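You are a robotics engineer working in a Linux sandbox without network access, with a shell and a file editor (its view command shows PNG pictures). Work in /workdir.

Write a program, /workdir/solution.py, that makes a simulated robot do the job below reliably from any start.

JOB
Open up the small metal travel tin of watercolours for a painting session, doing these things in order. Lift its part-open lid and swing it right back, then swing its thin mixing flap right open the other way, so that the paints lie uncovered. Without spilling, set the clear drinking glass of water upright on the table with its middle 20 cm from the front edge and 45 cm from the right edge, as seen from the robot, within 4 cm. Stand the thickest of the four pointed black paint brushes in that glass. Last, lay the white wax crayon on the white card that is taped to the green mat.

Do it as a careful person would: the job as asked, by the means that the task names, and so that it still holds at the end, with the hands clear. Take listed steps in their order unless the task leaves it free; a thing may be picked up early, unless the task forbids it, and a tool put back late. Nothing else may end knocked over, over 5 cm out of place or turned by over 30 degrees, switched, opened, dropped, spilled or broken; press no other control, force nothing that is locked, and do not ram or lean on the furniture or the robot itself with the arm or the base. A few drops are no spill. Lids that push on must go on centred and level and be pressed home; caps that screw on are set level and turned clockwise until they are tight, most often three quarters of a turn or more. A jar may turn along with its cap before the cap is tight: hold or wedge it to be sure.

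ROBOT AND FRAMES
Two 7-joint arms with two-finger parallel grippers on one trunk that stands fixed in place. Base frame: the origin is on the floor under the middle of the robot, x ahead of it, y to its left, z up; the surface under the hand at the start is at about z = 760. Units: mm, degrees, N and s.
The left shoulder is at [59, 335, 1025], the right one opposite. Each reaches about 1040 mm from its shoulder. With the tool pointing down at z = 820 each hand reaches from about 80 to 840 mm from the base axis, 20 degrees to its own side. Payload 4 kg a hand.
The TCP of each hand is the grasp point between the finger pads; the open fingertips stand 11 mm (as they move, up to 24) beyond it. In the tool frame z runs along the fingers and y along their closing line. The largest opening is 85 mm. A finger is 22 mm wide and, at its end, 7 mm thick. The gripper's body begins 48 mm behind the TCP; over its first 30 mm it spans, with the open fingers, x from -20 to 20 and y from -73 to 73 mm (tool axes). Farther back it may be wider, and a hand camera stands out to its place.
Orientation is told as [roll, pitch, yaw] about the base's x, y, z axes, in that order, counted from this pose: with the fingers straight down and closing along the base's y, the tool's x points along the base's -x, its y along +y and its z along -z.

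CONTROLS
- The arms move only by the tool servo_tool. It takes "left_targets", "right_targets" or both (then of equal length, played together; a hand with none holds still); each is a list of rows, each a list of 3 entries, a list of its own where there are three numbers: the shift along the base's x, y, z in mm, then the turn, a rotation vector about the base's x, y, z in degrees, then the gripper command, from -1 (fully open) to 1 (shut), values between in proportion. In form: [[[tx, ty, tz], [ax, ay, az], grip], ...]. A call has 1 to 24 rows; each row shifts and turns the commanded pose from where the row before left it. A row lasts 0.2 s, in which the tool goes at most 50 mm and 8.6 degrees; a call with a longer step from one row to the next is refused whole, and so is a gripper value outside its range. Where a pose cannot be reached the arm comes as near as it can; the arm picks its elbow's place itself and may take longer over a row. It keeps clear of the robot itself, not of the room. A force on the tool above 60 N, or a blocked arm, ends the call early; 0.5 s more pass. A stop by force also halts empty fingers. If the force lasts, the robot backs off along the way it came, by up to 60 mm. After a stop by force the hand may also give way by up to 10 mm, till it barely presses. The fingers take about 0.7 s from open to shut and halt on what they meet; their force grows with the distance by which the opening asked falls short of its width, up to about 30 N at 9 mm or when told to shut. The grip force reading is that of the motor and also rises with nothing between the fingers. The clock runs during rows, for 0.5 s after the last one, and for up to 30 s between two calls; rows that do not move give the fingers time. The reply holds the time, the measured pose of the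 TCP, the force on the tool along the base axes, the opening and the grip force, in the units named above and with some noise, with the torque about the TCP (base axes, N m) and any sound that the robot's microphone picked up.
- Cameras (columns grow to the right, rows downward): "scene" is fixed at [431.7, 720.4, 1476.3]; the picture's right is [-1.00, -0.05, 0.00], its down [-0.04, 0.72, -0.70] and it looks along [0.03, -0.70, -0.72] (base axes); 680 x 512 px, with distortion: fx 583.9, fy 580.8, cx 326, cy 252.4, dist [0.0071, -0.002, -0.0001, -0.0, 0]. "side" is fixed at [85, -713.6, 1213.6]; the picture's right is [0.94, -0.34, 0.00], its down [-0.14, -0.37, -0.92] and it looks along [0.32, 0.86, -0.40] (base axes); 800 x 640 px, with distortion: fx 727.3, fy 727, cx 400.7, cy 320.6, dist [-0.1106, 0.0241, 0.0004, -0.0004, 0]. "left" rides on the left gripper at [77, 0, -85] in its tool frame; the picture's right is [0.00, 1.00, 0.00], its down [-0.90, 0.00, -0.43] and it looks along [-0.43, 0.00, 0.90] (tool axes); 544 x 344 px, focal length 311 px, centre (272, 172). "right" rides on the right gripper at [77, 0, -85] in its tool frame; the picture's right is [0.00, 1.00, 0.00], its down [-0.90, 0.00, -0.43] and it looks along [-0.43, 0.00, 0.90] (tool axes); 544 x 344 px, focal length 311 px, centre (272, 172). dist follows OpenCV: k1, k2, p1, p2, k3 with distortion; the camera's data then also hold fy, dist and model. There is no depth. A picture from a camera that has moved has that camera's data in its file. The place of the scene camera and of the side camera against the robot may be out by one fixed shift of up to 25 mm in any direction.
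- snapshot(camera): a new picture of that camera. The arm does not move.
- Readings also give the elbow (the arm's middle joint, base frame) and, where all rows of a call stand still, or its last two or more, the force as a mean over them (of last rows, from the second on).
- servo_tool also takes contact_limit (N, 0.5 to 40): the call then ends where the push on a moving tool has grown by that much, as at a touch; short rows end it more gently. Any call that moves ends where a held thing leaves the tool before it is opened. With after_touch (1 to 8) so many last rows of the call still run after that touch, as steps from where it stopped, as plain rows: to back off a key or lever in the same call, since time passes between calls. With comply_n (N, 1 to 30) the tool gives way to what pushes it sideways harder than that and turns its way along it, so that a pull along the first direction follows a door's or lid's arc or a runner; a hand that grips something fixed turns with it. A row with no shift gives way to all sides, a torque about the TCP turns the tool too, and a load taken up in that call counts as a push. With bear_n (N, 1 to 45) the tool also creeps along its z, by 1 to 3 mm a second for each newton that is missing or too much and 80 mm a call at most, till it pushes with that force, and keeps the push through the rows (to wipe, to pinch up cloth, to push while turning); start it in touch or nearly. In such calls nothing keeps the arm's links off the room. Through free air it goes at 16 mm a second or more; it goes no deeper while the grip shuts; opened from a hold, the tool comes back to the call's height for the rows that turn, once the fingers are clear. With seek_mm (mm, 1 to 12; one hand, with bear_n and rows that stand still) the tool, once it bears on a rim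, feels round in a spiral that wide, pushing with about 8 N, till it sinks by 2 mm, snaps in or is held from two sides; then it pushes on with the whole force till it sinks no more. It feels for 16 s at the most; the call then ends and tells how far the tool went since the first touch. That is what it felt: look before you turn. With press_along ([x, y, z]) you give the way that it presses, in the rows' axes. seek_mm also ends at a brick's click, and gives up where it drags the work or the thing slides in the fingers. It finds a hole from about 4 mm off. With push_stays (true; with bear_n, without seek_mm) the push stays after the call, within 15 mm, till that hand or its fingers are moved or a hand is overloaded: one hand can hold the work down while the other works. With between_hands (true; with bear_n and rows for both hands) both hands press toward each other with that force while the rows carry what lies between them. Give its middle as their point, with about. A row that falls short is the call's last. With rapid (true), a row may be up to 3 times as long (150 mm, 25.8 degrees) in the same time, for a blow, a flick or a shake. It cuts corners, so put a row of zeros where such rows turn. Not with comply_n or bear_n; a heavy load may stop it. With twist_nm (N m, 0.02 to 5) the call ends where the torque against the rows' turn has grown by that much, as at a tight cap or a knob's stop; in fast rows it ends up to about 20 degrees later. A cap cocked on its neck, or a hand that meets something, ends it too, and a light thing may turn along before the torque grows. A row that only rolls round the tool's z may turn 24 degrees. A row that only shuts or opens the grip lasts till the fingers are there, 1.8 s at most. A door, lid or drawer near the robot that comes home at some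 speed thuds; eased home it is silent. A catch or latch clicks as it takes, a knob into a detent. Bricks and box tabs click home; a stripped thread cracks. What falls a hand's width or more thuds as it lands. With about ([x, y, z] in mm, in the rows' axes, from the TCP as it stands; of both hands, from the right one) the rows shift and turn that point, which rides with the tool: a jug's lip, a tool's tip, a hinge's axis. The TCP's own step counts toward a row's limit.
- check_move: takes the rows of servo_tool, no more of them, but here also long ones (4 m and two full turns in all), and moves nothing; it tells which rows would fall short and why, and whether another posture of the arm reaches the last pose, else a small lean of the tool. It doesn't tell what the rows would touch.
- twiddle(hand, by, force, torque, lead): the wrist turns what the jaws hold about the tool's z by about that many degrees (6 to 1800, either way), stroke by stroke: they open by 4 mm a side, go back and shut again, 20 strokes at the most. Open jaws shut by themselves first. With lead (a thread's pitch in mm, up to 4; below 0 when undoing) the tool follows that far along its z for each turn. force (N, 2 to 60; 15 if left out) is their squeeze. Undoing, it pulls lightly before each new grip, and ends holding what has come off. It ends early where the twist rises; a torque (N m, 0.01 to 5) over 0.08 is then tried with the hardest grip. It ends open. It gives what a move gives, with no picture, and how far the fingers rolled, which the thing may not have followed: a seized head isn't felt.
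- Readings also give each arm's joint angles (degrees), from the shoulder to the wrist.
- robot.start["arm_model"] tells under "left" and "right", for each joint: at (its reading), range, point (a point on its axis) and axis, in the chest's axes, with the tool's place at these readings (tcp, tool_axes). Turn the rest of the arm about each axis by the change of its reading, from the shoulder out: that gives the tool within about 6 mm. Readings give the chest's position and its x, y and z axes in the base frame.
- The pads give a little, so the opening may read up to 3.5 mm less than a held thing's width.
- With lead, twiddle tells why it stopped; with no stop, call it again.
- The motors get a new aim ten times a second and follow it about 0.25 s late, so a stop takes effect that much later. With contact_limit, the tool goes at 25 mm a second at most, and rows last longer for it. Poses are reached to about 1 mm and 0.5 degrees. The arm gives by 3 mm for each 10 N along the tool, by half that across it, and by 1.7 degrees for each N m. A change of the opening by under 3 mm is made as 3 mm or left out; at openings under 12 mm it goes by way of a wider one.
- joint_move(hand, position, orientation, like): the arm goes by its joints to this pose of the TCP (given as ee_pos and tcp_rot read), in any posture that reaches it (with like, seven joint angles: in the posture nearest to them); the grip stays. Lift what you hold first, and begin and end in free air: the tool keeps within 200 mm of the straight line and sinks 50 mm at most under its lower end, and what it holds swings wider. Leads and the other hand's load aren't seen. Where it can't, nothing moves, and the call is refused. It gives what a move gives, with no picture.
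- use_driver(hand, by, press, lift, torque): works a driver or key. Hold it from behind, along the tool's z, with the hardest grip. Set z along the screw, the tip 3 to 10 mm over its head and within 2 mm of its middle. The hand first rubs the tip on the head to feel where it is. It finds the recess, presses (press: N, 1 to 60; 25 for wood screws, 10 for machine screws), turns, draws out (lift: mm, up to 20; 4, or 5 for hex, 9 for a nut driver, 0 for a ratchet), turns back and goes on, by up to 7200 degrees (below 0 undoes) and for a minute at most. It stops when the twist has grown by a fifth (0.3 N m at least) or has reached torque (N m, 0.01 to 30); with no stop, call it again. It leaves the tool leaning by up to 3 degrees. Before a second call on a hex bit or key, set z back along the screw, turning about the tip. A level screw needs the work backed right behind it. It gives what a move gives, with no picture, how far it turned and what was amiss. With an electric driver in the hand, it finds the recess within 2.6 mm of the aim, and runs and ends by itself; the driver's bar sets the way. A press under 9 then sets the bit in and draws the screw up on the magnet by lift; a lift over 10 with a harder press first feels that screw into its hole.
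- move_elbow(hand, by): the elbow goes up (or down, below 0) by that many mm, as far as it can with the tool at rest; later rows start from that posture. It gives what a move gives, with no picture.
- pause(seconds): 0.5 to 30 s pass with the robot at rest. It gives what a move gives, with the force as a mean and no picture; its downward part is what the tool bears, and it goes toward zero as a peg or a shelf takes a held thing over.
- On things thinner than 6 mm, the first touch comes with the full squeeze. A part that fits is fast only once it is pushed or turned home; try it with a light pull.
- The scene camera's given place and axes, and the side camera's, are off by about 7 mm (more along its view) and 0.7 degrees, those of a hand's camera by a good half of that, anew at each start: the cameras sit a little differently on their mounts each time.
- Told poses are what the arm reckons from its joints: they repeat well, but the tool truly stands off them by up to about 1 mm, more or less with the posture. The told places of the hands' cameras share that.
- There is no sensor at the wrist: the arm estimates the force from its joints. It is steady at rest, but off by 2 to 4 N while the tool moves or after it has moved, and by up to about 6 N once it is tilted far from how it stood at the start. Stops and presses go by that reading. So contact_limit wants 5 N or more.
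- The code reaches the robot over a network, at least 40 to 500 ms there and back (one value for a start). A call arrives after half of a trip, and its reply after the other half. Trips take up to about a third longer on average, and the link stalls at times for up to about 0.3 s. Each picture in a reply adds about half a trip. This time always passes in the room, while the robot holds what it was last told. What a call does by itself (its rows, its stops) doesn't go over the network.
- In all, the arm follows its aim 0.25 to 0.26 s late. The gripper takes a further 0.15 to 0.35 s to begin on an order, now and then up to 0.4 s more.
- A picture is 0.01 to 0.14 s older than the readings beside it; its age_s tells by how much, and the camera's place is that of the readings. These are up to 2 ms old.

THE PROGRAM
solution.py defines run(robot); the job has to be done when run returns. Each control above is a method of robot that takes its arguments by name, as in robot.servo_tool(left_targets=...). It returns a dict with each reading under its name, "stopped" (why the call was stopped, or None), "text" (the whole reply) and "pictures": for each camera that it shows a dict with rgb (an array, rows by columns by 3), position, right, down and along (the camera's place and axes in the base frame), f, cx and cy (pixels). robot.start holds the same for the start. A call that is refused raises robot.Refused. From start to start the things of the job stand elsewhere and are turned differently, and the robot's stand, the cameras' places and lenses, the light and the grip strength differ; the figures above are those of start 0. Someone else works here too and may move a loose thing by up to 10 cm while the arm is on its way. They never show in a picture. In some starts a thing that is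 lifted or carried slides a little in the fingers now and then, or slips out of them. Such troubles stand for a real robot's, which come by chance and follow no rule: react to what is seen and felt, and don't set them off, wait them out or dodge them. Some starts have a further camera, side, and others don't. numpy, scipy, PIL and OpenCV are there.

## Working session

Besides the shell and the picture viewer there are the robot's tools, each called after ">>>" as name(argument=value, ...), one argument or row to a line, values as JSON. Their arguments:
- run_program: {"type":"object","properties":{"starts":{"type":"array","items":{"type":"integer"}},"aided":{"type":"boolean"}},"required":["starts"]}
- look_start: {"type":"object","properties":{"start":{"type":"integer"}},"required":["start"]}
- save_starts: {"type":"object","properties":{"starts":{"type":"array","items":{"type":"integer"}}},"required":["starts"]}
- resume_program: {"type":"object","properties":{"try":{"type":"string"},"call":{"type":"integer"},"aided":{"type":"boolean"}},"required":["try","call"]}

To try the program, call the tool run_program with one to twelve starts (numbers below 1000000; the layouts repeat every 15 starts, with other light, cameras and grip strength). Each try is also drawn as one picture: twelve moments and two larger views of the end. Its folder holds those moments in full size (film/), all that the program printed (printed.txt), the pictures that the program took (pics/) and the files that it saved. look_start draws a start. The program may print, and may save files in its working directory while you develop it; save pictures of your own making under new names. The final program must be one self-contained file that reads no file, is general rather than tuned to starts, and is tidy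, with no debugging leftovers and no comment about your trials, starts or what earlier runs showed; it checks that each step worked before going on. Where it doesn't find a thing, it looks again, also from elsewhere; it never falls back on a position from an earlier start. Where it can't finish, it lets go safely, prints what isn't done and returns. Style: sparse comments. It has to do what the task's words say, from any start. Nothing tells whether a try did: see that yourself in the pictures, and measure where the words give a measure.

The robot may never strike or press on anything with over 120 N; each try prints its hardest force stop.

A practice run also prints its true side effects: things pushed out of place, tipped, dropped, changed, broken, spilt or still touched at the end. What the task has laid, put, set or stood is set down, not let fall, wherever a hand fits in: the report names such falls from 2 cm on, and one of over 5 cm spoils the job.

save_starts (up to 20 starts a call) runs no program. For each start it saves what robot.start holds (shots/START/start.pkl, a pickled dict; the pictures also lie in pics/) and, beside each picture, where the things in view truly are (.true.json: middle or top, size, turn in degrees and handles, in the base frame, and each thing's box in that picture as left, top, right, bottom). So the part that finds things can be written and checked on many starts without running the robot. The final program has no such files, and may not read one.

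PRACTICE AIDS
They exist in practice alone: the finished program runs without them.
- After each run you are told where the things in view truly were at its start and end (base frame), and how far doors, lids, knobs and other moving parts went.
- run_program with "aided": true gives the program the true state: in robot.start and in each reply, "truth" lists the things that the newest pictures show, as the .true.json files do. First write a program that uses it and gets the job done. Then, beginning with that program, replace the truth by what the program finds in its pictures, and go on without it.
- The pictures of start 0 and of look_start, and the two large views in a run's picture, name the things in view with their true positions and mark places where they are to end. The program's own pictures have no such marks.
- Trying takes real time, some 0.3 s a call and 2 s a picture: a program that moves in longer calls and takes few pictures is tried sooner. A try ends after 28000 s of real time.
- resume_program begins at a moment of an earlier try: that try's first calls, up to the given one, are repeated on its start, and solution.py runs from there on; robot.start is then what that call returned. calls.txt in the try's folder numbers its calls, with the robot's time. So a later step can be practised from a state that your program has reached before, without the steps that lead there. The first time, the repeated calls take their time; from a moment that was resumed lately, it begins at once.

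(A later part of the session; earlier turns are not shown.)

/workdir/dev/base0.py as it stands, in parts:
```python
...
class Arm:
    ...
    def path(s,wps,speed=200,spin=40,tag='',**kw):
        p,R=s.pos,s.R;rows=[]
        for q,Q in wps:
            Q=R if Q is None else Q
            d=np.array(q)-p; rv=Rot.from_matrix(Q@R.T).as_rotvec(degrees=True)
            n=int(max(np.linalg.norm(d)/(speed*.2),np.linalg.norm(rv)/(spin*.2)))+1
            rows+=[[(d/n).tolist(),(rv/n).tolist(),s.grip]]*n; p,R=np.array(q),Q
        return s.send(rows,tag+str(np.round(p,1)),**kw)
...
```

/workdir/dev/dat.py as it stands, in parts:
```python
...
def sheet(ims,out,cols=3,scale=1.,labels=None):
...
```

>>> run_program(
  starts=[1503,2704,3905,5106,6307,7508,8709,9910,11111,12312,13513,14714],
)

```text
start 1503: the program ran to its end; ended at 401 s after 261 calls; force stops 0; side effects: none; picture: runs/018_start1503/film.png
truly, at the start (base frame, mm): watercolour tin lid middle [711.0, -39.0, 809.0], turned to 70.0 degrees (shut 0.0, open 180.0); mixing flap middle [649.0, -27.0, 804.0], turned to 85.0 degrees (shut 0.0, open 180.0); brush glass middle [447.0, -253.0, 806.0], turned 168.0 degrees; front of the craft table top [405.0, 150.0, 760.0], turned -90.0 degrees; thick paint brush middle [416.0, 183.0, 766.0], turned 152.0 degrees; brush glass top [447.0, -253.0, 772.0], turned 168.0 degrees; white wax crayon middle [445.0, 327.0, 764.0], turned 70.0 degrees; watercolour card middle [747.0, 196.0, 764.0], turned -76.0 degrees; bottom-edge tape strip middle [679.0, 180.0, 764.0], turned -76.0 degrees; fine paint brush middle [672.0, 374.0, 763.0], turned 4.0 degrees; thin paint brush middle [692.0, 365.0, 764.0], turned 7.0 degrees; left-edge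 tape strip middle [736.0, 249.0, 764.0], turned -166.0 degrees; medium paint brush middle [701.0, 384.0, 765.0], turned 0.0 degrees; large craft mat middle [743.0, 187.0, 761.0], turned -88.0 degrees; small craft mat middle [749.0, 196.0, 762.0], turned -76.0 degrees; narrow brush towel middle [711.0, 378.0, 760.0], its own corners [[596.0, 416.0, 760.0], [598.0, 336.0, 760.0], [827.0, 341.0, 762.0], [825.0, 420.0, 761.0]], 100% lying open
truly, at the end (base frame, mm): watercolour tin lid middle [749.0, -46.0, 764.0], turned to 180.0 degrees (shut 0.0, open 180.0); mixing flap middle [618.0, -21.0, 771.0], turned to 180.0 degrees (shut 0.0, open 180.0); brush glass middle [469.0, -149.0, 806.0], turned 168.0 degrees; front of the craft table top [405.0, 150.0, 760.0], turned -90.0 degrees; thick paint brush middle [450.0, -181.0, 862.0], turned 58.0 degrees; white wax crayon middle [748.0, 193.0, 768.0], turned 103.0 degrees; watercolour card middle [747.0, 196.0, 764.0], turned -76.0 degrees; colour swatch card middle [380.0, -450.0, 760.0], turned -90.0 degrees; roll of paper tape middle [595.0, -360.0, 766.0], turned -90.0 degrees
truly, parts that move: watercolour tin lid turns from 0 (shut) to 180 (open) degrees: 70 at the start, 70 to 180 on the way, 180 at the end; mixing flap turns from 0 (shut) to 180 (open) degrees: 85 at the start, 85 to 180 on the way, 180 at the end; pan clip slides from 0 (shut) to 1 (open) mm: -0.1 at the start, -0.1 to -0.1 on the way, -0.1 at the end
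Trouble: stopped in row 3 (left hand): the held thing left the tool; the commanded pose is now the measured one
Trouble: the brush is no longer where it was
All done.

start 2704: the program ran to its end; ended at 348 s after 229 calls; force stops 0; side effects: none; picture: runs/018_start2704/film.png
truly, at the start (base frame, mm): watercolour tin lid middle [761.0, 11.0, 809.0], turned to 70.0 degrees (shut 0.0, open 180.0); mixing flap middle [699.0, 23.0, 804.0], turned to 85.0 degrees (shut 0.0, open 180.0); brush glass middle [552.0, -455.0, 806.0], turned -23.0 degrees; front of the craft table top [455.0, 200.0, 760.0], turned -90.0 degrees; thick paint brush middle [415.0, -140.0, 766.0], turned -86.0 degrees; brush glass top [552.0, -455.0, 772.0], turned -23.0 degrees; white wax crayon middle [346.0, 308.0, 764.0], turned -111.0 degrees; watercolour card middle [797.0, 246.0, 764.0], turned -76.0 degrees; bottom-edge tape strip middle [729.0, 230.0, 764.0], turned -76.0 degrees; crimson paint pan middle [723.0, 67.0, 766.0], turned -101.0 degrees; roll of paper tape middle [645.0, -310.0, 766.0], turned -90.0 degrees; dark violet paint pan middle [719.0, 46.0, 766.0], turned -101.0 degrees; orange pan of yellow paint middle [715.0, 27.0, 766.0], turned -101.0 degrees; pink paint pan middle [711.0, 5.0, 766.0], turned -101.0 degrees; colour swatch card middle [430.0, -400.0, 760.0], turned -90.0 degrees; dark indigo paint pan middle [708.0, -11.0, 766.0], turned -101.0 degrees
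truly, at the end (base frame, mm): watercolour tin lid middle [799.0, 3.0, 764.0], turned to 180.0 degrees (shut 0.0, open 180.0); mixing flap middle [668.0, 29.0, 771.0], turned to 180.0 degrees (shut 0.0, open 180.0); brush glass middle [517.0, -101.0, 806.0], turned -23.0 degrees; front of the craft table top [455.0, 200.0, 760.0], turned -90.0 degrees; thick paint brush middle [500.0, -133.0, 862.0], turned 63.0 degrees; brush glass top [517.0, -101.0, 772.0], turned -23.0 degrees; white wax crayon middle [796.0, 244.0, 768.0], turned -77.0 degrees; watercolour card middle [797.0, 246.0, 764.0], turned -76.0 degrees; colour swatch card middle [430.0, -400.0, 760.0], turned -90.0 degrees; roll of paper tape middle [645.0, -310.0, 766.0], turned -90.0 degrees
truly, parts that move: watercolour tin lid turns from 0 (shut) to 180 (open) degrees: 70 at the start, 70 to 180 on the way, 180 at the end; mixing flap turns from 0 (shut) to 180 (open) degrees: 85 at the start, 85 to 180 on the way, 180 at the end; pan clip slides from 0 (shut) to 1 (open) mm: -0.1 at the start, -0.1 to -0.1 on the way, -0.1 at the end; heat tool switch slides from 0 (shut) to 12 (open) mm: 0 at the start, 0 to 0 on the way, 0 at the end
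All done.

start 3905: the program ran to its end; ended at 395 s after 253 calls; force stops 0; side effects: none; picture: runs/018_start3905/film.png
truly, at the start (base frame, mm): watercolour tin lid middle [761.0, -39.0, 809.0], turned to 70.0 degrees (shut 0.0, open 180.0); mixing flap middle [699.0, -27.0, 804.0], turned to 85.0 degrees (shut 0.0, open 180.0); brush glass middle [531.0, -209.0, 806.0], turned -5.0 degrees; front of the craft table top [455.0, 150.0, 760.0], turned -90.0 degrees; thick paint brush middle [376.0, -151.0, 766.0], turned 116.0 degrees; brush glass top [531.0, -209.0, 772.0], turned -5.0 degrees; white wax crayon middle [580.0, 58.0, 764.0], turned -150.0 degrees; watercolour card middle [797.0, 196.0, 764.0], turned -76.0 degrees; bottom-edge tape strip middle [729.0, 180.0, 764.0], turned -76.0 degrees; fine paint brush middle [722.0, 373.0, 763.0], turned 4.0 degrees; colour swatch card middle [430.0, -450.0, 760.0], turned -90.0 degrees; roll of paper tape middle [645.0, -360.0, 766.0], turned -90.0 degrees; left-edge tape strip middle [786.0, 249.0, 764.0], turned -167.0 degrees; thin paint brush middle [742.0, 365.0, 764.0], turned 7.0 degrees; large craft mat middle [793.0, 187.0, 761.0], turned -88.0 degrees; small craft mat middle [799.0, 196.0, 762.0], turned -76.0 degrees
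truly, at the end (base frame, mm): watercolour tin lid middle [799.0, -47.0, 764.0], turned to 180.0 degrees (shut 0.0, open 180.0); mixing flap middle [668.0, -21.0, 771.0], turned to 180.0 degrees (shut 0.0, open 180.0); brush glass middle [519.0, -150.0, 806.0], turned -6.0 degrees; front of the craft table top [455.0, 150.0, 760.0], turned -90.0 degrees; thick paint brush middle [502.0, -182.0, 862.0], turned 60.0 degrees; brush glass top [519.0, -150.0, 772.0], turned -6.0 degrees; white wax crayon middle [795.0, 195.0, 768.0], turned -76.0 degrees; watercolour card middle [797.0, 196.0, 764.0], turned -76.0 degrees; colour swatch card middle [430.0, -450.0, 760.0], turned -90.0 degrees; roll of paper tape middle [645.0, -360.0, 766.0], turned -90.0 degrees
truly, parts that move: watercolour tin lid turns from 0 (shut) to 180 (open) degrees: 70 at the start, 70 to 180 on the way, 180 at the end; mixing flap turns from 0 (shut) to 180 (open) degrees: 85 at the start, 85 to 180 on the way, 180 at the end; pan clip slides from 0 (shut) to 1 (open) mm: -0.1 at the start, -0.1 to -0.1 on the way, -0.1 at the end
Trouble: the brush is no longer where it was
All done.

start 5106: the program ran to its end; ended at 298 s after 202 calls; force stops 0; side effects: none; picture: runs/018_start5106/film.png
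truly, at the start (base frame, mm): watercolour tin lid middle [661.0, 11.0, 809.0], turned to 70.0 degrees (shut 0.0, open 180.0); mixing flap middle [599.0, 23.0, 804.0], turned to 85.0 degrees (shut 0.0, open 180.0); brush glass middle [374.0, -257.0, 806.0], turned -16.0 degrees; front of the craft table top [355.0, 200.0, 760.0], turned -90.0 degrees; thick paint brush middle [324.0, 50.0, 766.0], turned -51.0 degrees; brush glass top [374.0, -257.0, 772.0], turned -16.0 degrees; white wax crayon middle [381.0, 369.0, 764.0], turned 0.0 degrees; watercolour card middle [697.0, 246.0, 764.0], turned -76.0 degrees; bottom-edge tape strip middle [629.0, 230.0, 764.0], turned -76.0 degrees; roll of paper tape middle [545.0, -310.0, 766.0], turned -90.0 degrees; left-edge tape strip middle [686.0, 299.0, 764.0], turned -167.0 degrees; large craft mat middle [693.0, 237.0, 761.0], turned -88.0 degrees; small craft mat middle [699.0, 246.0, 762.0], turned -76.0 degrees; crimson paint pan middle [623.0, 67.0, 766.0], turned -101.0 degrees; right-edge tape strip middle [711.0, 193.0, 764.0], turned -166.0 degrees; dark violet paint pan middle [619.0, 46.0, 766.0], turned -101.0 degrees
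truly, at the end (base frame, mm): watercolour tin lid middle [699.0, 3.0, 764.0], turned to 180.0 degrees (shut 0.0, open 180.0); mixing flap middle [568.0, 29.0, 771.0], turned to 180.0 degrees (shut 0.0, open 180.0); brush glass middle [421.0, -97.0, 806.0], turned -16.0 degrees; front of the craft table top [355.0, 200.0, 760.0], turned -90.0 degrees; thick paint brush middle [402.0, -129.0, 862.0], turned 57.0 degrees; brush glass top [421.0, -97.0, 772.0], turned -16.0 degrees; white wax crayon middle [694.0, 243.0, 768.0], turned -76.0 degrees; watercolour card middle [697.0, 246.0, 764.0], turned -76.0 degrees; colour swatch card middle [330.0, -400.0, 760.0], turned -90.0 degrees; roll of paper tape middle [545.0, -310.0, 766.0], turned -90.0 degrees; heat tool switch middle [669.0, -403.0, 815.0], slid to 0.0 (shut 0.0, open 12.0); fine paint brush middle [622.0, 423.0, 763.0], turned 4.0 degrees; craft heat tool middle [650.0, -400.0, 786.0], turned 170.0 degrees; thin paint brush middle [642.0, 415.0, 764.0], turned 7.0 degrees; medium paint brush middle [651.0, 434.0, 765.0], turned 0.0 degrees; practice card middle [610.0, 590.0, 760.0], turned -86.0 degrees
truly, parts that move: watercolour tin lid turns from 0 (shut) to 180 (open) degrees: 70 at the start, 70 to 180 on the way, 180 at the end; mixing flap turns from 0 (shut) to 180 (open) degrees: 85 at the start, 85 to 180 on the way, 180 at the end; heat tool switch slides from 0 (shut) to 12 (open) mm: 0 at the start, 0 to 0 on the way, 0 at the end; pan clip slides from 0 (shut) to 1 (open) mm: -0.1 at the start, -0.1 to -0.1 on the way, -0.1 at the end
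All done.

start 6307: the program ran to its end; ended at 314 s after 223 calls; force stops 0; side effects: none; picture: runs/018_start6307/film.png
truly, at the start (base frame, mm): watercolour tin lid middle [711.0, 11.0, 809.0], turned to 70.0 degrees (shut 0.0, open 180.0); mixing flap middle [649.0, 23.0, 804.0], turned to 85.0 degrees (shut 0.0, open 180.0); brush glass middle [387.0, -134.0, 806.0], turned -159.0 degrees; front of the craft table top [405.0, 200.0, 760.0], turned -90.0 degrees; thick paint brush middle [458.0, 194.0, 766.0], turned -125.0 degrees; brush glass top [387.0, -134.0, 772.0], turned -159.0 degrees; white wax crayon middle [507.0, 328.0, 764.0], turned 171.0 degrees; watercolour card middle [747.0, 246.0, 764.0], turned -76.0 degrees; roll of paper tape middle [595.0, -310.0, 766.0], turned -90.0 degrees; brown paint pan middle [655.0, -27.0, 766.0], turned -101.0 degrees; dark indigo paint pan middle [658.0, -11.0, 766.0], turned -101.0 degrees; colour swatch card middle [380.0, -400.0, 760.0], turned -90.0 degrees; pink paint pan middle [661.0, 5.0, 766.0], turned -101.0 degrees; heat tool switch middle [719.0, -403.0, 815.0], slid to 0.0 (shut 0.0, open 12.0); orange pan of yellow paint middle [665.0, 28.0, 766.0], turned -101.0 degrees; watercolour tin middle [681.0, 17.0, 766.0], turned -101.0 degrees
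truly, at the end (base frame, mm): watercolour tin lid middle [749.0, 4.0, 764.0], turned to 180.0 degrees (shut 0.0, open 180.0); mixing flap middle [618.0, 29.0, 771.0], turned to 180.0 degrees (shut 0.0, open 180.0); brush glass middle [473.0, -95.0, 806.0], turned -163.0 degrees; front of the craft table top [405.0, 200.0, 760.0], turned -90.0 degrees; thick paint brush middle [458.0, -129.0, 862.0], turned 62.0 degrees; brush glass top [473.0, -95.0, 772.0], turned -163.0 degrees; white wax crayon middle [749.0, 246.0, 768.0], turned 103.0 degrees; watercolour card middle [747.0, 246.0, 764.0], turned -76.0 degrees; colour swatch card middle [380.0, -400.0, 760.0], turned -90.0 degrees; roll of paper tape middle [595.0, -310.0, 766.0], turned -90.0 degrees; fine paint brush middle [672.0, 424.0, 763.0], turned 4.0 degrees; heat tool switch middle [719.0, -403.0, 815.0], slid to 0.0 (shut 0.0, open 12.0)
truly, parts that move: watercolour tin lid turns from 0 (shut) to 180 (open) degrees: 70 at the start, 70 to 180 on the way, 180 at the end; mixing flap turns from 0 (shut) to 180 (open) degrees: 85 at the start, 85 to 180 on the way, 180 at the end; heat tool switch slides from 0 (shut) to 12 (open) mm: 0 at the start, 0 to 0 on the way, 0 at the end; pan clip slides from 0 (shut) to 1 (open) mm: -0.1 at the start, -0.1 to -0.1 on the way, -0.1 at the end
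Trouble: stopped in row 19 (left hand): the held thing left the tool; the commanded pose is now the measured one
All done.

start 7508: the program ran to its end; ended at 312 s after 213 calls; force stops 0; side effects: none; picture: runs/018_start7508/film.png
truly, at the start (base frame, mm): watercolour tin lid middle [711.0, 61.0, 809.0], turned to 70.0 degrees (shut 0.0, open 180.0); mixing flap middle [649.0, 73.0, 804.0], turned to 85.0 degrees (shut 0.0, open 180.0); brush glass middle [525.0, -78.0, 806.0], turned -96.0 degrees; front of the craft table top [405.0, 250.0, 760.0], turned -90.0 degrees; thick paint brush middle [395.0, 99.0, 766.0], turned 131.0 degrees; brush glass top [525.0, -78.0, 772.0], turned -96.0 degrees; white wax crayon middle [485.0, 452.0, 764.0], turned 90.0 degrees; watercolour card middle [747.0, 296.0, 764.0], turned -76.0 degrees; bottom-edge tape strip middle [679.0, 280.0, 764.0], turned -76.0 degrees; left-edge tape strip middle [736.0, 349.0, 764.0], turned -167.0 degrees; fine paint brush middle [672.0, 473.0, 763.0], turned 4.0 degrees; large craft mat middle [743.0, 287.0, 761.0], turned -88.0 degrees; small craft mat middle [749.0, 296.0, 762.0], turned -76.0 degrees; thin paint brush middle [692.0, 465.0, 764.0], turned 7.0 degrees; right-edge tape strip middle [761.0, 243.0, 764.0], turned -166.0 degrees; crimson paint pan middle [673.0, 117.0, 766.0], turned -101.0 degrees
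truly, at the end (base frame, mm): watercolour tin lid middle [749.0, 53.0, 764.0], turned to 180.0 degrees (shut 0.0, open 180.0); mixing flap middle [618.0, 79.0, 771.0], turned to 180.0 degrees (shut 0.0, open 180.0); brush glass middle [470.0, -50.0, 806.0], turned -96.0 degrees; front of the craft table top [405.0, 250.0, 760.0], turned -90.0 degrees; thick paint brush middle [452.0, -82.0, 862.0], turned 62.0 degrees; brush glass top [470.0, -50.0, 772.0], turned -96.0 degrees; white wax crayon middle [746.0, 292.0, 768.0], turned 103.0 degrees; watercolour card middle [747.0, 296.0, 764.0], turned -76.0 degrees; colour swatch card middle [380.0, -350.0, 760.0], turned -90.0 degrees; roll of paper tape middle [595.0, -260.0, 766.0], turned -90.0 degrees; fine paint brush middle [672.0, 473.0, 763.0], turned 4.0 degrees
truly, parts that move: watercolour tin lid turns from 0 (shut) to 180 (open) degrees: 70 at the start, 70 to 180 on the way, 180 at the end; mixing flap turns from 0 (shut) to 180 (open) degrees: 85 at the start, 85 to 180 on the way, 180 at the end; heat tool switch slides from 0 (shut) to 12 (open) mm: 0 at the start, 0 to 0 on the way, 0 at the end; pan clip slides from 0 (shut) to 1 (open) mm: -0.1 at the start, -0.1 to -0.1 on the way, -0.1 at the end
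Trouble: stopped in row 8 (left hand): the held thing left the tool; the commanded pose is now the measured one
All done.

start 8709: the program ran to its end; ended at 303 s after 192 calls; force stops 0; side effects: none; picture: runs/018_start8709/film.png
truly, at the start (base frame, mm): watercolour tin lid middle [661.0, 11.0, 809.0], turned to 70.0 degrees (shut 0.0, open 180.0); mixing flap middle [599.0, 23.0, 804.0], turned to 85.0 degrees (shut 0.0, open 180.0); brush glass middle [392.0, -166.0, 806.0], turned -62.0 degrees; front of the craft table top [355.0, 200.0, 760.0], turned -90.0 degrees; thick paint brush middle [462.0, 190.0, 766.0], turned 178.0 degrees; brush glass top [392.0, -166.0, 772.0], turned -62.0 degrees; white wax crayon middle [423.0, 428.0, 764.0], turned 80.0 degrees; watercolour card middle [697.0, 246.0, 764.0], turned -76.0 degrees; roll of paper tape middle [545.0, -310.0, 766.0], turned -90.0 degrees; brown paint pan middle [605.0, -27.0, 766.0], turned -101.0 degrees; dark indigo paint pan middle [608.0, -11.0, 766.0], turned -101.0 degrees; dark green paint pan middle [640.0, -32.0, 766.0], turned -101.0 degrees; pink paint pan middle [611.0, 5.0, 766.0], turned -101.0 degrees; red paint pan middle [643.0, -12.0, 766.0], turned -101.0 degrees; olive pan of lemon paint middle [647.0, 4.0, 766.0], turned -101.0 degrees; orange pan of yellow paint middle [615.0, 27.0, 766.0], turned -101.0 degrees
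truly, at the end (base frame, mm): watercolour tin lid middle [699.0, 3.0, 764.0], turned to 180.0 degrees (shut 0.0, open 180.0); mixing flap middle [568.0, 29.0, 771.0], turned to 180.0 degrees (shut 0.0, open 180.0); brush glass middle [423.0, -97.0, 806.0], turned -62.0 degrees; front of the craft table top [355.0, 200.0, 760.0], turned -90.0 degrees; thick paint brush middle [405.0, -130.0, 862.0], turned 57.0 degrees; white wax crayon middle [696.0, 243.0, 768.0], turned 103.0 degrees; watercolour card middle [697.0, 246.0, 764.0], turned -76.0 degrees; colour swatch card middle [330.0, -400.0, 760.0], turned -90.0 degrees; roll of paper tape middle [545.0, -310.0, 766.0], turned -90.0 degrees; fine paint brush middle [622.0, 423.0, 763.0], turned 4.0 degrees; thin paint brush middle [642.0, 415.0, 764.0], turned 7.0 degrees; medium paint brush middle [651.0, 434.0, 765.0], turned 0.0 degrees; practice card middle [610.0, 590.0, 760.0], turned -86.0 degrees; narrow brush towel middle [662.0, 428.0, 760.0], its own corners [[546.0, 466.0, 760.0], [548.0, 386.0, 760.0], [777.0, 391.0, 762.0], [775.0, 470.0, 761.0]], 100% lying open
truly, parts that move: watercolour tin lid turns from 0 (shut) to 180 (open) degrees: 70 at the start, 70 to 180 on the way, 180 at the end; mixing flap turns from 0 (shut) to 180 (open) degrees: 85 at the start, 85 to 180 on the way, 180 at the end; pan clip slides from 0 (shut) to 1 (open) mm: -0.1 at the start, -0.1 to -0.1 on the way, -0.1 at the end; heat tool switch slides from 0 (shut) to 12 (open) mm: 0 at the start, 0 to 0 on the way, 0 at the end
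All done.

start 9910: the program ran to its end; ended at 290 s after 208 calls; force stops 0; side effects: none; picture: runs/018_start9910/film.png
truly, at the start (base frame, mm): watercolour tin lid middle [661.0, -39.0, 809.0], turned to 70.0 degrees (shut 0.0, open 180.0); mixing flap middle [599.0, -27.0, 804.0], turned to 85.0 degrees (shut 0.0, open 180.0); brush glass middle [456.0, -475.0, 806.0], turned -70.0 degrees; front of the craft table top [355.0, 150.0, 760.0], turned -90.0 degrees; thick paint brush middle [440.0, 139.0, 766.0], turned -5.0 degrees; brush glass top [456.0, -475.0, 772.0], turned -70.0 degrees; white wax crayon middle [291.0, 155.0, 764.0], turned 80.0 degrees; watercolour card middle [697.0, 196.0, 764.0], turned -76.0 degrees; roll of paper tape middle [545.0, -360.0, 766.0], turned -90.0 degrees; heat tool switch middle [669.0, -453.0, 815.0], slid to 0.0 (shut 0.0, open 12.0); brown paint pan middle [605.0, -77.0, 766.0], turned -101.0 degrees; colour swatch card middle [330.0, -450.0, 760.0], turned -90.0 degrees; dark indigo paint pan middle [608.0, -61.0, 766.0], turned -101.0 degrees; craft heat tool middle [650.0, -450.0, 786.0], turned 170.0 degrees; dark green paint pan middle [640.0, -82.0, 766.0], turned -101.0 degrees; pink paint pan middle [611.0, -45.0, 766.0], turned -101.0 degrees
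truly, at the end (base frame, mm): watercolour tin lid middle [699.0, -47.0, 764.0], turned to 180.0 degrees (shut 0.0, open 180.0); mixing flap middle [568.0, -21.0, 771.0], turned to 180.0 degrees (shut 0.0, open 180.0); brush glass middle [421.0, -147.0, 806.0], turned -72.0 degrees; front of the craft table top [355.0, 150.0, 760.0], turned -90.0 degrees; thick paint brush middle [400.0, -177.0, 862.0], turned 54.0 degrees; brush glass top [421.0, -147.0, 772.0], turned -72.0 degrees; white wax crayon middle [698.0, 192.0, 768.0], turned 102.0 degrees; watercolour card middle [697.0, 196.0, 764.0], turned -76.0 degrees; colour swatch card middle [330.0, -450.0, 760.0], turned -90.0 degrees; roll of paper tape middle [545.0, -360.0, 766.0], turned -90.0 degrees; heat tool switch middle [669.0, -453.0, 815.0], slid to 0.0 (shut 0.0, open 12.0); fine paint brush middle [622.0, 373.0, 763.0], turned 4.0 degrees; practice card middle [610.0, 540.0, 760.0], turned -86.0 degrees; craft heat tool middle [650.0, -450.0, 786.0], turned 170.0 degrees; thin paint brush middle [642.0, 365.0, 764.0], turned 7.0 degrees; medium paint brush middle [651.0, 384.0, 765.0], turned 0.0 degrees
truly, parts that move: watercolour tin lid turns from 0 (shut) to 180 (open) degrees: 70 at the start, 70 to 180 on the way, 180 at the end; mixing flap turns from 0 (shut) to 180 (open) degrees: 85 at the start, 85 to 180 on the way, 180 at the end; heat tool switch slides from 0 (shut) to 12 (open) mm: 0 at the start, 0 to 0 on the way, 0 at the end; pan clip slides from 0 (shut) to 1 (open) mm: -0.1 at the start, -0.1 to -0.1 on the way, -0.1 at the end
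All done.

start 11111: the program ran to its end; ended at 274 s after 192 calls; force stops 0; side effects: none; picture: runs/018_start11111/film.png
truly, at the start (base frame, mm): watercolour tin lid middle [711.0, -39.0, 809.0], turned to 70.0 degrees (shut 0.0, open 180.0); mixing flap middle [649.0, -27.0, 804.0], turned to 85.0 degrees (shut 0.0, open 180.0); brush glass middle [429.0, -176.0, 806.0], turned -16.0 degrees; front of the craft table top [405.0, 150.0, 760.0], turned -90.0 degrees; thick paint brush middle [474.0, 101.0, 766.0], turned -90.0 degrees; brush glass top [429.0, -176.0, 772.0], turned -16.0 degrees; white wax crayon middle [454.0, 286.0, 764.0], turned -159.0 degrees; watercolour card middle [747.0, 196.0, 764.0], turned -76.0 degrees; roll of paper tape middle [595.0, -360.0, 766.0], turned -90.0 degrees; brown paint pan middle [655.0, -77.0, 766.0], turned -101.0 degrees; dark indigo paint pan middle [658.0, -61.0, 766.0], turned -101.0 degrees; dark green paint pan middle [690.0, -82.0, 766.0], turned -101.0 degrees; pink paint pan middle [661.0, -45.0, 766.0], turned -101.0 degrees; red paint pan middle [693.0, -62.0, 766.0], turned -101.0 degrees; orange pan of yellow paint middle [665.0, -23.0, 766.0], turned -101.0 degrees; colour swatch card middle [380.0, -450.0, 760.0], turned -90.0 degrees
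truly, at the end (base frame, mm): watercolour tin lid middle [749.0, -47.0, 764.0], turned to 180.0 degrees (shut 0.0, open 180.0); mixing flap middle [618.0, -21.0, 771.0], turned to 180.0 degrees (shut 0.0, open 180.0); brush glass middle [470.0, -145.0, 806.0], turned -16.0 degrees; front of the craft table top [405.0, 150.0, 760.0], turned -90.0 degrees; thick paint brush middle [452.0, -177.0, 862.0], turned 59.0 degrees; white wax crayon middle [745.0, 197.0, 768.0], turned -77.0 degrees; watercolour card middle [747.0, 196.0, 764.0], turned -76.0 degrees; colour swatch card middle [380.0, -450.0, 760.0], turned -90.0 degrees; roll of paper tape middle [595.0, -360.0, 766.0], turned -90.0 degrees
truly, parts that move: watercolour tin lid turns from 0 (shut) to 180 (open) degrees: 70 at the start, 70 to 180 on the way, 180 at the end; mixing flap turns from 0 (shut) to 180 (open) degrees: 85 at the start, 85 to 180 on the way, 180 at the end; pan clip slides from 0 (shut) to 1 (open) mm: -0.1 at the start, -0.1 to -0.1 on the way, -0.1 at the end
All done.

start 12312: the program ran to its end; ended at 331 s after 222 calls; force stops 0; side effects: none; picture: runs/018_start12312/film.png
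truly, at the start (base frame, mm): watercolour tin lid middle [661.0, 11.0, 809.0], turned to 70.0 degrees (shut 0.0, open 180.0); mixing flap middle [599.0, 23.0, 804.0], turned to 85.0 degrees (shut 0.0, open 180.0); brush glass middle [359.0, -92.0, 806.0], turned -108.0 degrees; front of the craft table top [355.0, 200.0, 760.0], turned -90.0 degrees; thick paint brush middle [340.0, 38.0, 766.0], turned 170.0 degrees; brush glass top [359.0, -92.0, 772.0], turned -108.0 degrees; white wax crayon middle [416.0, 324.0, 764.0], turned -163.0 degrees; watercolour card middle [697.0, 246.0, 764.0], turned -76.0 degrees; bottom-edge tape strip middle [629.0, 230.0, 764.0], turned -76.0 degrees; left-edge tape strip middle [686.0, 299.0, 764.0], turned -166.0 degrees; large craft mat middle [693.0, 237.0, 761.0], turned -88.0 degrees; small craft mat middle [699.0, 246.0, 762.0], turned -76.0 degrees; crimson paint pan middle [623.0, 67.0, 766.0], turned -101.0 degrees; right-edge tape strip middle [711.0, 193.0, 764.0], turned -166.0 degrees; dark violet paint pan middle [619.0, 46.0, 766.0], turned -101.0 degrees; fine paint brush middle [622.0, 424.0, 763.0], turned 4.0 degrees
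truly, at the end (base frame, mm): watercolour tin lid middle [699.0, 4.0, 764.0], turned to 180.0 degrees (shut 0.0, open 180.0); mixing flap middle [568.0, 29.0, 771.0], turned to 180.0 degrees (shut 0.0, open 180.0); brush glass middle [422.0, -99.0, 806.0], turned -108.0 degrees; front of the craft table top [355.0, 200.0, 760.0], turned -90.0 degrees; thick paint brush middle [402.0, -129.0, 862.0], turned 56.0 degrees; brush glass top [422.0, -99.0, 772.0], turned -108.0 degrees; white wax crayon middle [694.0, 248.0, 768.0], turned -76.0 degrees; watercolour card middle [697.0, 246.0, 764.0], turned -76.0 degrees; colour swatch card middle [330.0, -400.0, 760.0], turned -90.0 degrees; roll of paper tape middle [545.0, -310.0, 766.0], turned -90.0 degrees; heat tool switch middle [669.0, -403.0, 815.0], slid to 0.0 (shut 0.0, open 12.0); fine paint brush middle [622.0, 424.0, 763.0], turned 4.0 degrees; craft heat tool middle [650.0, -400.0, 786.0], turned 170.0 degrees; thin paint brush middle [642.0, 415.0, 764.0], turned 7.0 degrees; medium paint brush middle [651.0, 434.0, 765.0], turned 0.0 degrees; practice card middle [610.0, 590.0, 760.0], turned -86.0 degrees
truly, parts that move: watercolour tin lid turns from 0 (shut) to 180 (open) degrees: 70 at the start, 70 to 180 on the way, 180 at the end; mixing flap turns from 0 (shut) to 180 (open) degrees: 85 at the start, 85 to 180 on the way, 180 at the end; heat tool switch slides from 0 (shut) to 12 (open) mm: 0 at the start, 0 to 0 on the way, 0 at the end; pan clip slides from 0 (shut) to 1 (open) mm: -0.1 at the start, -0.1 to -0.1 on the way, -0.1 at the end
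Trouble: stopped in row 7 (left hand): the held thing left the tool; the commanded pose is now the measured one
All done.

start 13513: the program ran to its end; ended at 315 s after 198 calls; force stops 0; side effects: none; picture: runs/018_start13513/film.png
truly, at the start (base frame, mm): watercolour tin lid middle [711.0, -39.0, 809.0], turned to 70.0 degrees (shut 0.0, open 180.0); mixing flap middle [649.0, -27.0, 804.0], turned to 85.0 degrees (shut 0.0, open 180.0); brush glass middle [338.0, -225.0, 806.0], turned -1.0 degrees; front of the craft table top [405.0, 150.0, 760.0], turned -90.0 degrees; thick paint brush middle [396.0, -4.0, 766.0], turned -83.0 degrees; brush glass top [338.0, -225.0, 772.0], turned -1.0 degrees; white wax crayon middle [458.0, 178.0, 764.0], turned 113.0 degrees; watercolour card middle [747.0, 196.0, 764.0], turned -76.0 degrees; roll of paper tape middle [595.0, -360.0, 766.0], turned -90.0 degrees; bottom-edge tape strip middle [679.0, 180.0, 764.0], turned -76.0 degrees; colour swatch card middle [380.0, -450.0, 760.0], turned -90.0 degrees; fine paint brush middle [672.0, 373.0, 763.0], turned 4.0 degrees; left-edge tape strip middle [736.0, 249.0, 764.0], turned -167.0 degrees; thin paint brush middle [692.0, 365.0, 764.0], turned 7.0 degrees; large craft mat middle [743.0, 187.0, 761.0], turned -88.0 degrees; small craft mat middle [749.0, 196.0, 762.0], turned -76.0 degrees
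truly, at the end (base frame, mm): watercolour tin lid middle [749.0, -47.0, 764.0], turned to 180.0 degrees (shut 0.0, open 180.0); mixing flap middle [618.0, -21.0, 771.0], turned to 180.0 degrees (shut 0.0, open 180.0); brush glass middle [470.0, -146.0, 806.0], turned -1.0 degrees; front of the craft table top [405.0, 150.0, 760.0], turned -90.0 degrees; thick paint brush middle [451.0, -177.0, 862.0], turned 57.0 degrees; white wax crayon middle [745.0, 195.0, 768.0], turned 104.0 degrees; watercolour card middle [747.0, 196.0, 764.0], turned -76.0 degrees; colour swatch card middle [380.0, -450.0, 760.0], turned -90.0 degrees; roll of paper tape middle [595.0, -360.0, 766.0], turned -90.0 degrees; practice card middle [660.0, 540.0, 760.0], turned -86.0 degrees
truly, parts that move: watercolour tin lid turns from 0 (shut) to 180 (open) degrees: 70 at the start, 70 to 180 on the way, 180 at the end; mixing flap turns from 0 (shut) to 180 (open) degrees: 85 at the start, 85 to 180 on the way, 180 at the end; pan clip slides from 0 (shut) to 1 (open) mm: -0.1 at the start, -0.1 to -0.1 on the way, -0.1 at the end
All done.

start 14714: the program ran to its end; ended at 355 s after 212 calls; force stops 0; side effects: none; picture: runs/018_start14714/film.png
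truly, at the start (base frame, mm): watercolour tin lid middle [711.0, 11.0, 809.0], turned to 70.0 degrees (shut 0.0, open 180.0); mixing flap middle [649.0, 23.0, 804.0], turned to 85.0 degrees (shut 0.0, open 180.0); brush glass middle [511.0, -93.0, 806.0], turned -94.0 degrees; front of the craft table top [405.0, 200.0, 760.0], turned -90.0 degrees; thick paint brush middle [303.0, 79.0, 766.0], turned 98.0 degrees; brush glass top [511.0, -93.0, 772.0], turned -94.0 degrees; white wax crayon middle [463.0, 221.0, 764.0], turned 48.0 degrees; watercolour card middle [747.0, 246.0, 764.0], turned -76.0 degrees; bottom-edge tape strip middle [679.0, 230.0, 764.0], turned -76.0 degrees; crimson paint pan middle [673.0, 67.0, 766.0], turned -101.0 degrees; left-edge tape strip middle [736.0, 299.0, 764.0], turned -167.0 degrees; dark violet paint pan middle [669.0, 46.0, 766.0], turned -101.0 degrees; large craft mat middle [743.0, 237.0, 761.0], turned -88.0 degrees; small craft mat middle [749.0, 246.0, 762.0], turned -76.0 degrees; fine paint brush middle [672.0, 423.0, 763.0], turned 4.0 degrees; orange pan of yellow paint middle [665.0, 27.0, 766.0], turned -101.0 degrees
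truly, at the end (base frame, mm): watercolour tin lid middle [749.0, 3.0, 764.0], turned to 180.0 degrees (shut 0.0, open 180.0); mixing flap middle [618.0, 29.0, 771.0], turned to 180.0 degrees (shut 0.0, open 180.0); brush glass middle [469.0, -100.0, 806.0], turned -94.0 degrees; front of the craft table top [405.0, 200.0, 760.0], turned -90.0 degrees; thick paint brush middle [452.0, -132.0, 861.0], turned 61.0 degrees; brush glass top [469.0, -100.0, 772.0], turned -94.0 degrees; white wax crayon middle [750.0, 244.0, 768.0], turned 103.0 degrees; watercolour card middle [748.0, 246.0, 764.0], turned -76.0 degrees; colour swatch card middle [380.0, -400.0, 760.0], turned -90.0 degrees; roll of paper tape middle [595.0, -310.0, 766.0], turned -90.0 degrees; fine paint brush middle [672.0, 423.0, 763.0], turned 4.0 degrees
truly, parts that move: watercolour tin lid turns from 0 (shut) to 180 (open) degrees: 70 at the start, 70 to 180 on the way, 180 at the end; mixing flap turns from 0 (shut) to 180 (open) degrees: 85 at the start, 85 to 180 on the way, 180 at the end; heat tool switch slides from 0 (shut) to 12 (open) mm: 0 at the start, 0 to 0 on the way, 0 at the end; pan clip slides from 0 (shut) to 1 (open) mm: -0.1 at the start, -0.1 to -0.1 on the way, -0.1 at the end
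Trouble: the crayon is no longer where it was
All done.
```

>>> run_program(
  starts=[15900,17101,18302],
)

```text
start 15900: the program ran to its end; ended at 318 s after 205 calls; force stops 0; side effects: none; picture: runs/019_start15900/film.png
truly, at the start (base frame, mm): watercolour tin lid middle [711.0, 61.0, 809.0], turned to 70.0 degrees (shut 0.0, open 180.0); mixing flap middle [649.0, 73.0, 804.0], turned to 85.0 degrees (shut 0.0, open 180.0); brush glass middle [381.0, -238.0, 806.0], turned 127.0 degrees; front of the craft table top [405.0, 250.0, 760.0], turned -90.0 degrees; thick paint brush middle [304.0, -29.0, 766.0], turned -87.0 degrees; brush glass top [381.0, -238.0, 772.0], turned 127.0 degrees; white wax crayon middle [472.0, 290.0, 764.0], turned -120.0 degrees; watercolour card middle [747.0, 296.0, 764.0], turned -76.0 degrees; roll of paper tape middle [595.0, -260.0, 766.0], turned -90.0 degrees; colour swatch card middle [380.0, -350.0, 760.0], turned -90.0 degrees; brown paint pan middle [655.0, 23.0, 766.0], turned -101.0 degrees; dark indigo paint pan middle [658.0, 39.0, 766.0], turned -101.0 degrees; pink paint pan middle [661.0, 55.0, 766.0], turned -101.0 degrees; dark green paint pan middle [690.0, 18.0, 766.0], turned -101.0 degrees; red paint pan middle [693.0, 38.0, 766.0], turned -101.0 degrees; orange pan of yellow paint middle [665.0, 77.0, 766.0], turned -101.0 degrees
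truly, at the end (base frame, mm): watercolour tin lid middle [749.0, 53.0, 764.0], turned to 180.0 degrees (shut 0.0, open 180.0); mixing flap middle [618.0, 79.0, 771.0], turned to 180.0 degrees (shut 0.0, open 180.0); brush glass middle [470.0, -47.0, 806.0], turned 127.0 degrees; front of the craft table top [405.0, 250.0, 760.0], turned -90.0 degrees; thick paint brush middle [455.0, -80.0, 862.0], turned 64.0 degrees; white wax crayon middle [744.0, 296.0, 768.0], turned -76.0 degrees; watercolour card middle [747.0, 296.0, 764.0], turned -76.0 degrees; colour swatch card middle [380.0, -350.0, 760.0], turned -90.0 degrees; roll of paper tape middle [595.0, -260.0, 766.0], turned -90.0 degrees; fine paint brush middle [672.0, 473.0, 763.0], turned 4.0 degrees
truly, parts that move: watercolour tin lid turns from 0 (shut) to 180 (open) degrees: 70 at the start, 70 to 180 on the way, 180 at the end; mixing flap turns from 0 (shut) to 180 (open) degrees: 85 at the start, 85 to 180 on the way, 180 at the end; heat tool switch slides from 0 (shut) to 12 (open) mm: 0 at the start, 0 to 0 on the way, 0 at the end; pan clip slides from 0 (shut) to 1 (open) mm: -0.1 at the start, -0.1 to -0.1 on the way, -0.1 at the end
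All done.

start 17101: the program ran to its end; ended at 318 s after 217 calls; force stops 0; side effects: none; picture: runs/019_start17101/film.png
truly, at the start (base frame, mm): watercolour tin lid middle [761.0, 61.0, 809.0], turned to 70.0 degrees (shut 0.0, open 180.0); mixing flap middle [699.0, 73.0, 804.0], turned to 85.0 degrees (shut 0.0, open 180.0); brush glass middle [571.0, -16.0, 806.0], turned 78.0 degrees; front of the craft table top [455.0, 250.0, 760.0], turned -90.0 degrees; thick paint brush middle [555.0, 217.0, 766.0], turned -104.0 degrees; brush glass top [571.0, -16.0, 772.0], turned 78.0 degrees; white wax crayon middle [418.0, 159.0, 764.0], turned -9.0 degrees; watercolour card middle [797.0, 296.0, 764.0], turned -76.0 degrees; bottom-edge tape strip middle [729.0, 280.0, 764.0], turned -76.0 degrees; crimson paint pan middle [723.0, 117.0, 766.0], turned -101.0 degrees; dark violet paint pan middle [719.0, 96.0, 766.0], turned -101.0 degrees; orange pan of yellow paint middle [715.0, 78.0, 766.0], turned -101.0 degrees; colour swatch card middle [430.0, -350.0, 760.0], turned -90.0 degrees; pink paint pan middle [711.0, 55.0, 766.0], turned -101.0 degrees; dark indigo paint pan middle [708.0, 39.0, 766.0], turned -101.0 degrees; teal paint pan middle [757.0, 109.0, 766.0], turned -101.0 degrees
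truly, at the end (base frame, mm): watercolour tin lid middle [799.0, 54.0, 764.0], turned to 180.0 degrees (shut 0.0, open 180.0); mixing flap middle [668.0, 79.0, 771.0], turned to 180.0 degrees (shut 0.0, open 180.0); brush glass middle [520.0, -48.0, 806.0], turned 78.0 degrees; front of the craft table top [455.0, 250.0, 760.0], turned -90.0 degrees; thick paint brush middle [509.0, -83.0, 862.0], turned 68.0 degrees; brush glass top [520.0, -48.0, 772.0], turned 78.0 degrees; white wax crayon middle [796.0, 293.0, 768.0], turned -77.0 degrees; watercolour card middle [797.0, 296.0, 764.0], turned -76.0 degrees; colour swatch card middle [430.0, -350.0, 760.0], turned -90.0 degrees
truly, parts that move: watercolour tin lid turns from 0 (shut) to 180 (open) degrees: 70 at the start, 70 to 180 on the way, 180 at the end; mixing flap turns from 0 (shut) to 180 (open) degrees: 85 at the start, 85 to 180 on the way, 180 at the end; heat tool switch slides from 0 (shut) to 12 (open) mm: 0 at the start, 0 to 0 on the way, 0 at the end; pan clip slides from 0 (shut) to 1 (open) mm: -0.1 at the start, -0.1 to -0.1 on the way, -0.1 at the end
Trouble: the brush is no longer where it was
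All done.

start 18302: the program ran to its end; ended at 276 s after 196 calls; force stops 0; side effects: none; picture: runs/019_start18302/film.png
truly, at the start (base frame, mm): watercolour tin lid middle [711.0, 11.0, 809.0], turned to 70.0 degrees (shut 0.0, open 180.0); mixing flap middle [649.0, 23.0, 804.0], turned to 85.0 degrees (shut 0.0, open 180.0); brush glass middle [481.0, -194.0, 806.0], turned -167.0 degrees; front of the craft table top [405.0, 200.0, 760.0], turned -90.0 degrees; thick paint brush middle [445.0, 244.0, 766.0], turned -8.0 degrees; brush glass top [481.0, -194.0, 772.0], turned -167.0 degrees; white wax crayon middle [459.0, 39.0, 764.0], turned -144.0 degrees; watercolour card middle [747.0, 246.0, 764.0], turned -76.0 degrees; roll of paper tape middle [595.0, -310.0, 766.0], turned -90.0 degrees; bottom-edge tape strip middle [679.0, 230.0, 764.0], turned -76.0 degrees; colour swatch card middle [380.0, -400.0, 760.0], turned -90.0 degrees; crimson paint pan middle [673.0, 67.0, 766.0], turned -101.0 degrees; brown paint pan middle [655.0, -27.0, 766.0], turned -101.0 degrees; craft heat tool middle [700.0, -400.0, 786.0], turned 170.0 degrees; dark violet paint pan middle [669.0, 46.0, 766.0], turned -101.0 degrees; left-edge tape strip middle [736.0, 299.0, 764.0], turned -167.0 degrees
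truly, at the end (base frame, mm): watercolour tin lid middle [749.0, 3.0, 764.0], turned to 180.0 degrees (shut 0.0, open 180.0); mixing flap middle [618.0, 29.0, 771.0], turned to 180.0 degrees (shut 0.0, open 180.0); brush glass middle [470.0, -97.0, 806.0], turned -166.0 degrees; front of the craft table top [405.0, 200.0, 760.0], turned -90.0 degrees; thick paint brush middle [453.0, -130.0, 862.0], turned 61.0 degrees; brush glass top [470.0, -97.0, 772.0], turned -166.0 degrees; white wax crayon middle [747.0, 244.0, 768.0], turned -77.0 degrees; watercolour card middle [747.0, 246.0, 764.0], turned -76.0 degrees; colour swatch card middle [380.0, -400.0, 760.0], turned -90.0 degrees; roll of paper tape middle [595.0, -310.0, 766.0], turned -90.0 degrees; fine paint brush middle [672.0, 423.0, 763.0], turned 4.0 degrees
truly, parts that move: watercolour tin lid turns from 0 (shut) to 180 (open) degrees: 70 at the start, 70 to 180 on the way, 180 at the end; mixing flap turns from 0 (shut) to 180 (open) degrees: 85 at the start, 85 to 180 on the way, 180 at the end; heat tool switch slides from 0 (shut) to 12 (open) mm: 0 at the start, 0 to 0 on the way, 0 at the end; pan clip slides from 0 (shut) to 1 (open) mm: -0.1 at the start, -0.1 to -0.1 on the way, -0.1 at the end
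All done.
```

View /workdir/runs/018_start1503/film.png

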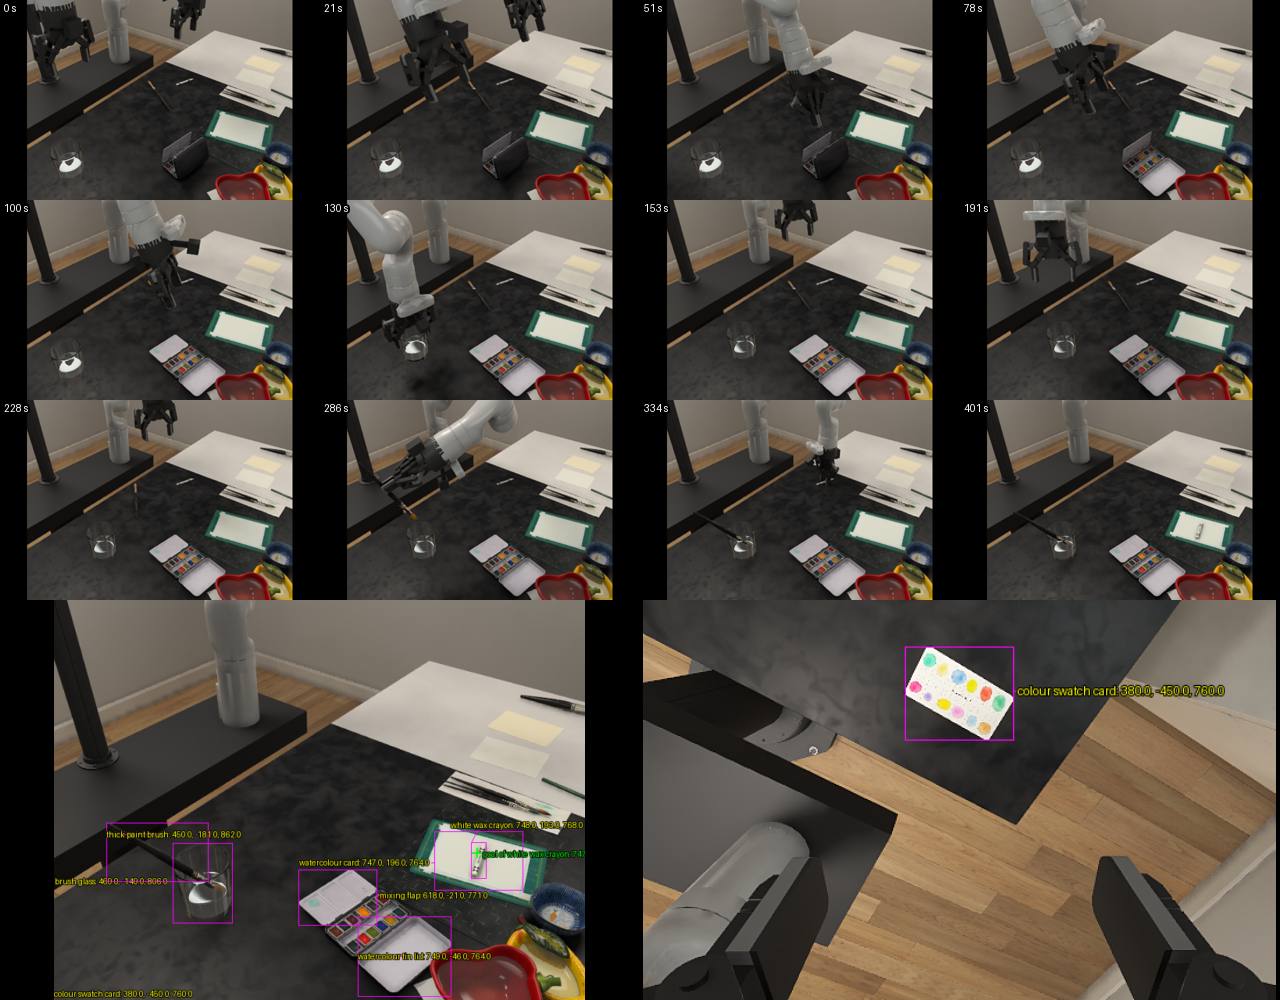

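```bash
cd /workdir && md5sum solution.py /tmp/final_candidate.py && tail -32 solution.py
```

```text
f6a6fe4baad1986e974032d5698e7842  solution.py
f6a6fe4baad1986e974032d5698e7842  /tmp/final_candidate.py
        for arm in self.rig.arms:
            arm.park()
        return True

    def complete(self, step):
        self.failures = 0
        for _ in range(ATTEMPTS):
            try:
                if step():
                    return True
            except (Trouble, ValueError, cv2.error) as trouble:
                print(f"Trouble: {trouble}")
                self.failures += 1
                self.make_safe()
        return False

    def run(self):
        steps = [("open the lid", self.open_lid), ("open the flap", self.open_flap),
                 ("place the glass", self.place_glass), ("stand the brush in the glass", self.stand_brush),
                 ("lay the crayon on the card", self.lay_crayon)]
        to_do = list(steps)
        if self.complete(self.survey):
            while to_do and self.complete(to_do[0][1]):
                to_do.pop(0)
        if not to_do:
            to_do = [(name, step) for name, step in steps if not self.complete(step)]
        self.complete(self.clear_hands)
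        print("Not done: " + "; ".join(name for name, _ in to_do) if to_do else "All done.")


def run(robot):
    Job(robot).run()
```

```bash
cd /workdir && head -c 400 runs/018_start7508/calls.txt; echo; for r in 1503 6307 7508 12312; do echo "== $r"; grep -n -i "left the\|stopped" runs/018_start$r/calls.txt | cut -c1-160 | head -4; done; python - <<'E'
import sys;sys.path.insert(0,'dev')
from dat import *
ims=[cv2.imread('runs/018_start%d/film.png'%r)[200:600,:,::-1] for r in (6307,7508,12312)]
sheet(ims,'v/a.png',1,.9)
E
```

```text
1 1.3 s servo_tool
2 2.1 s servo_tool
3 7.4 s servo_tool
4 12.8 s servo_tool
5 13.6 s servo_tool
6 13.6 s snapshot
7 14.4 s servo_tool
8 14.5 s snapshot
9 17.5 s servo_tool
10 18.3 s servo_tool
11 18.4 s snapshot
12 19.1 s servo_tool
13 19.2 s snapshot
14 22.4 s servo_tool
15 23.2 s servo_tool
16 23.3 s snapshot
17 24.2 s servo_tool
18 24.2 s snapshot
19 26.0 s servo_tool
20 26.7 s servo_tool
21 2
== 1503
== 6307
== 7508
== 12312
```

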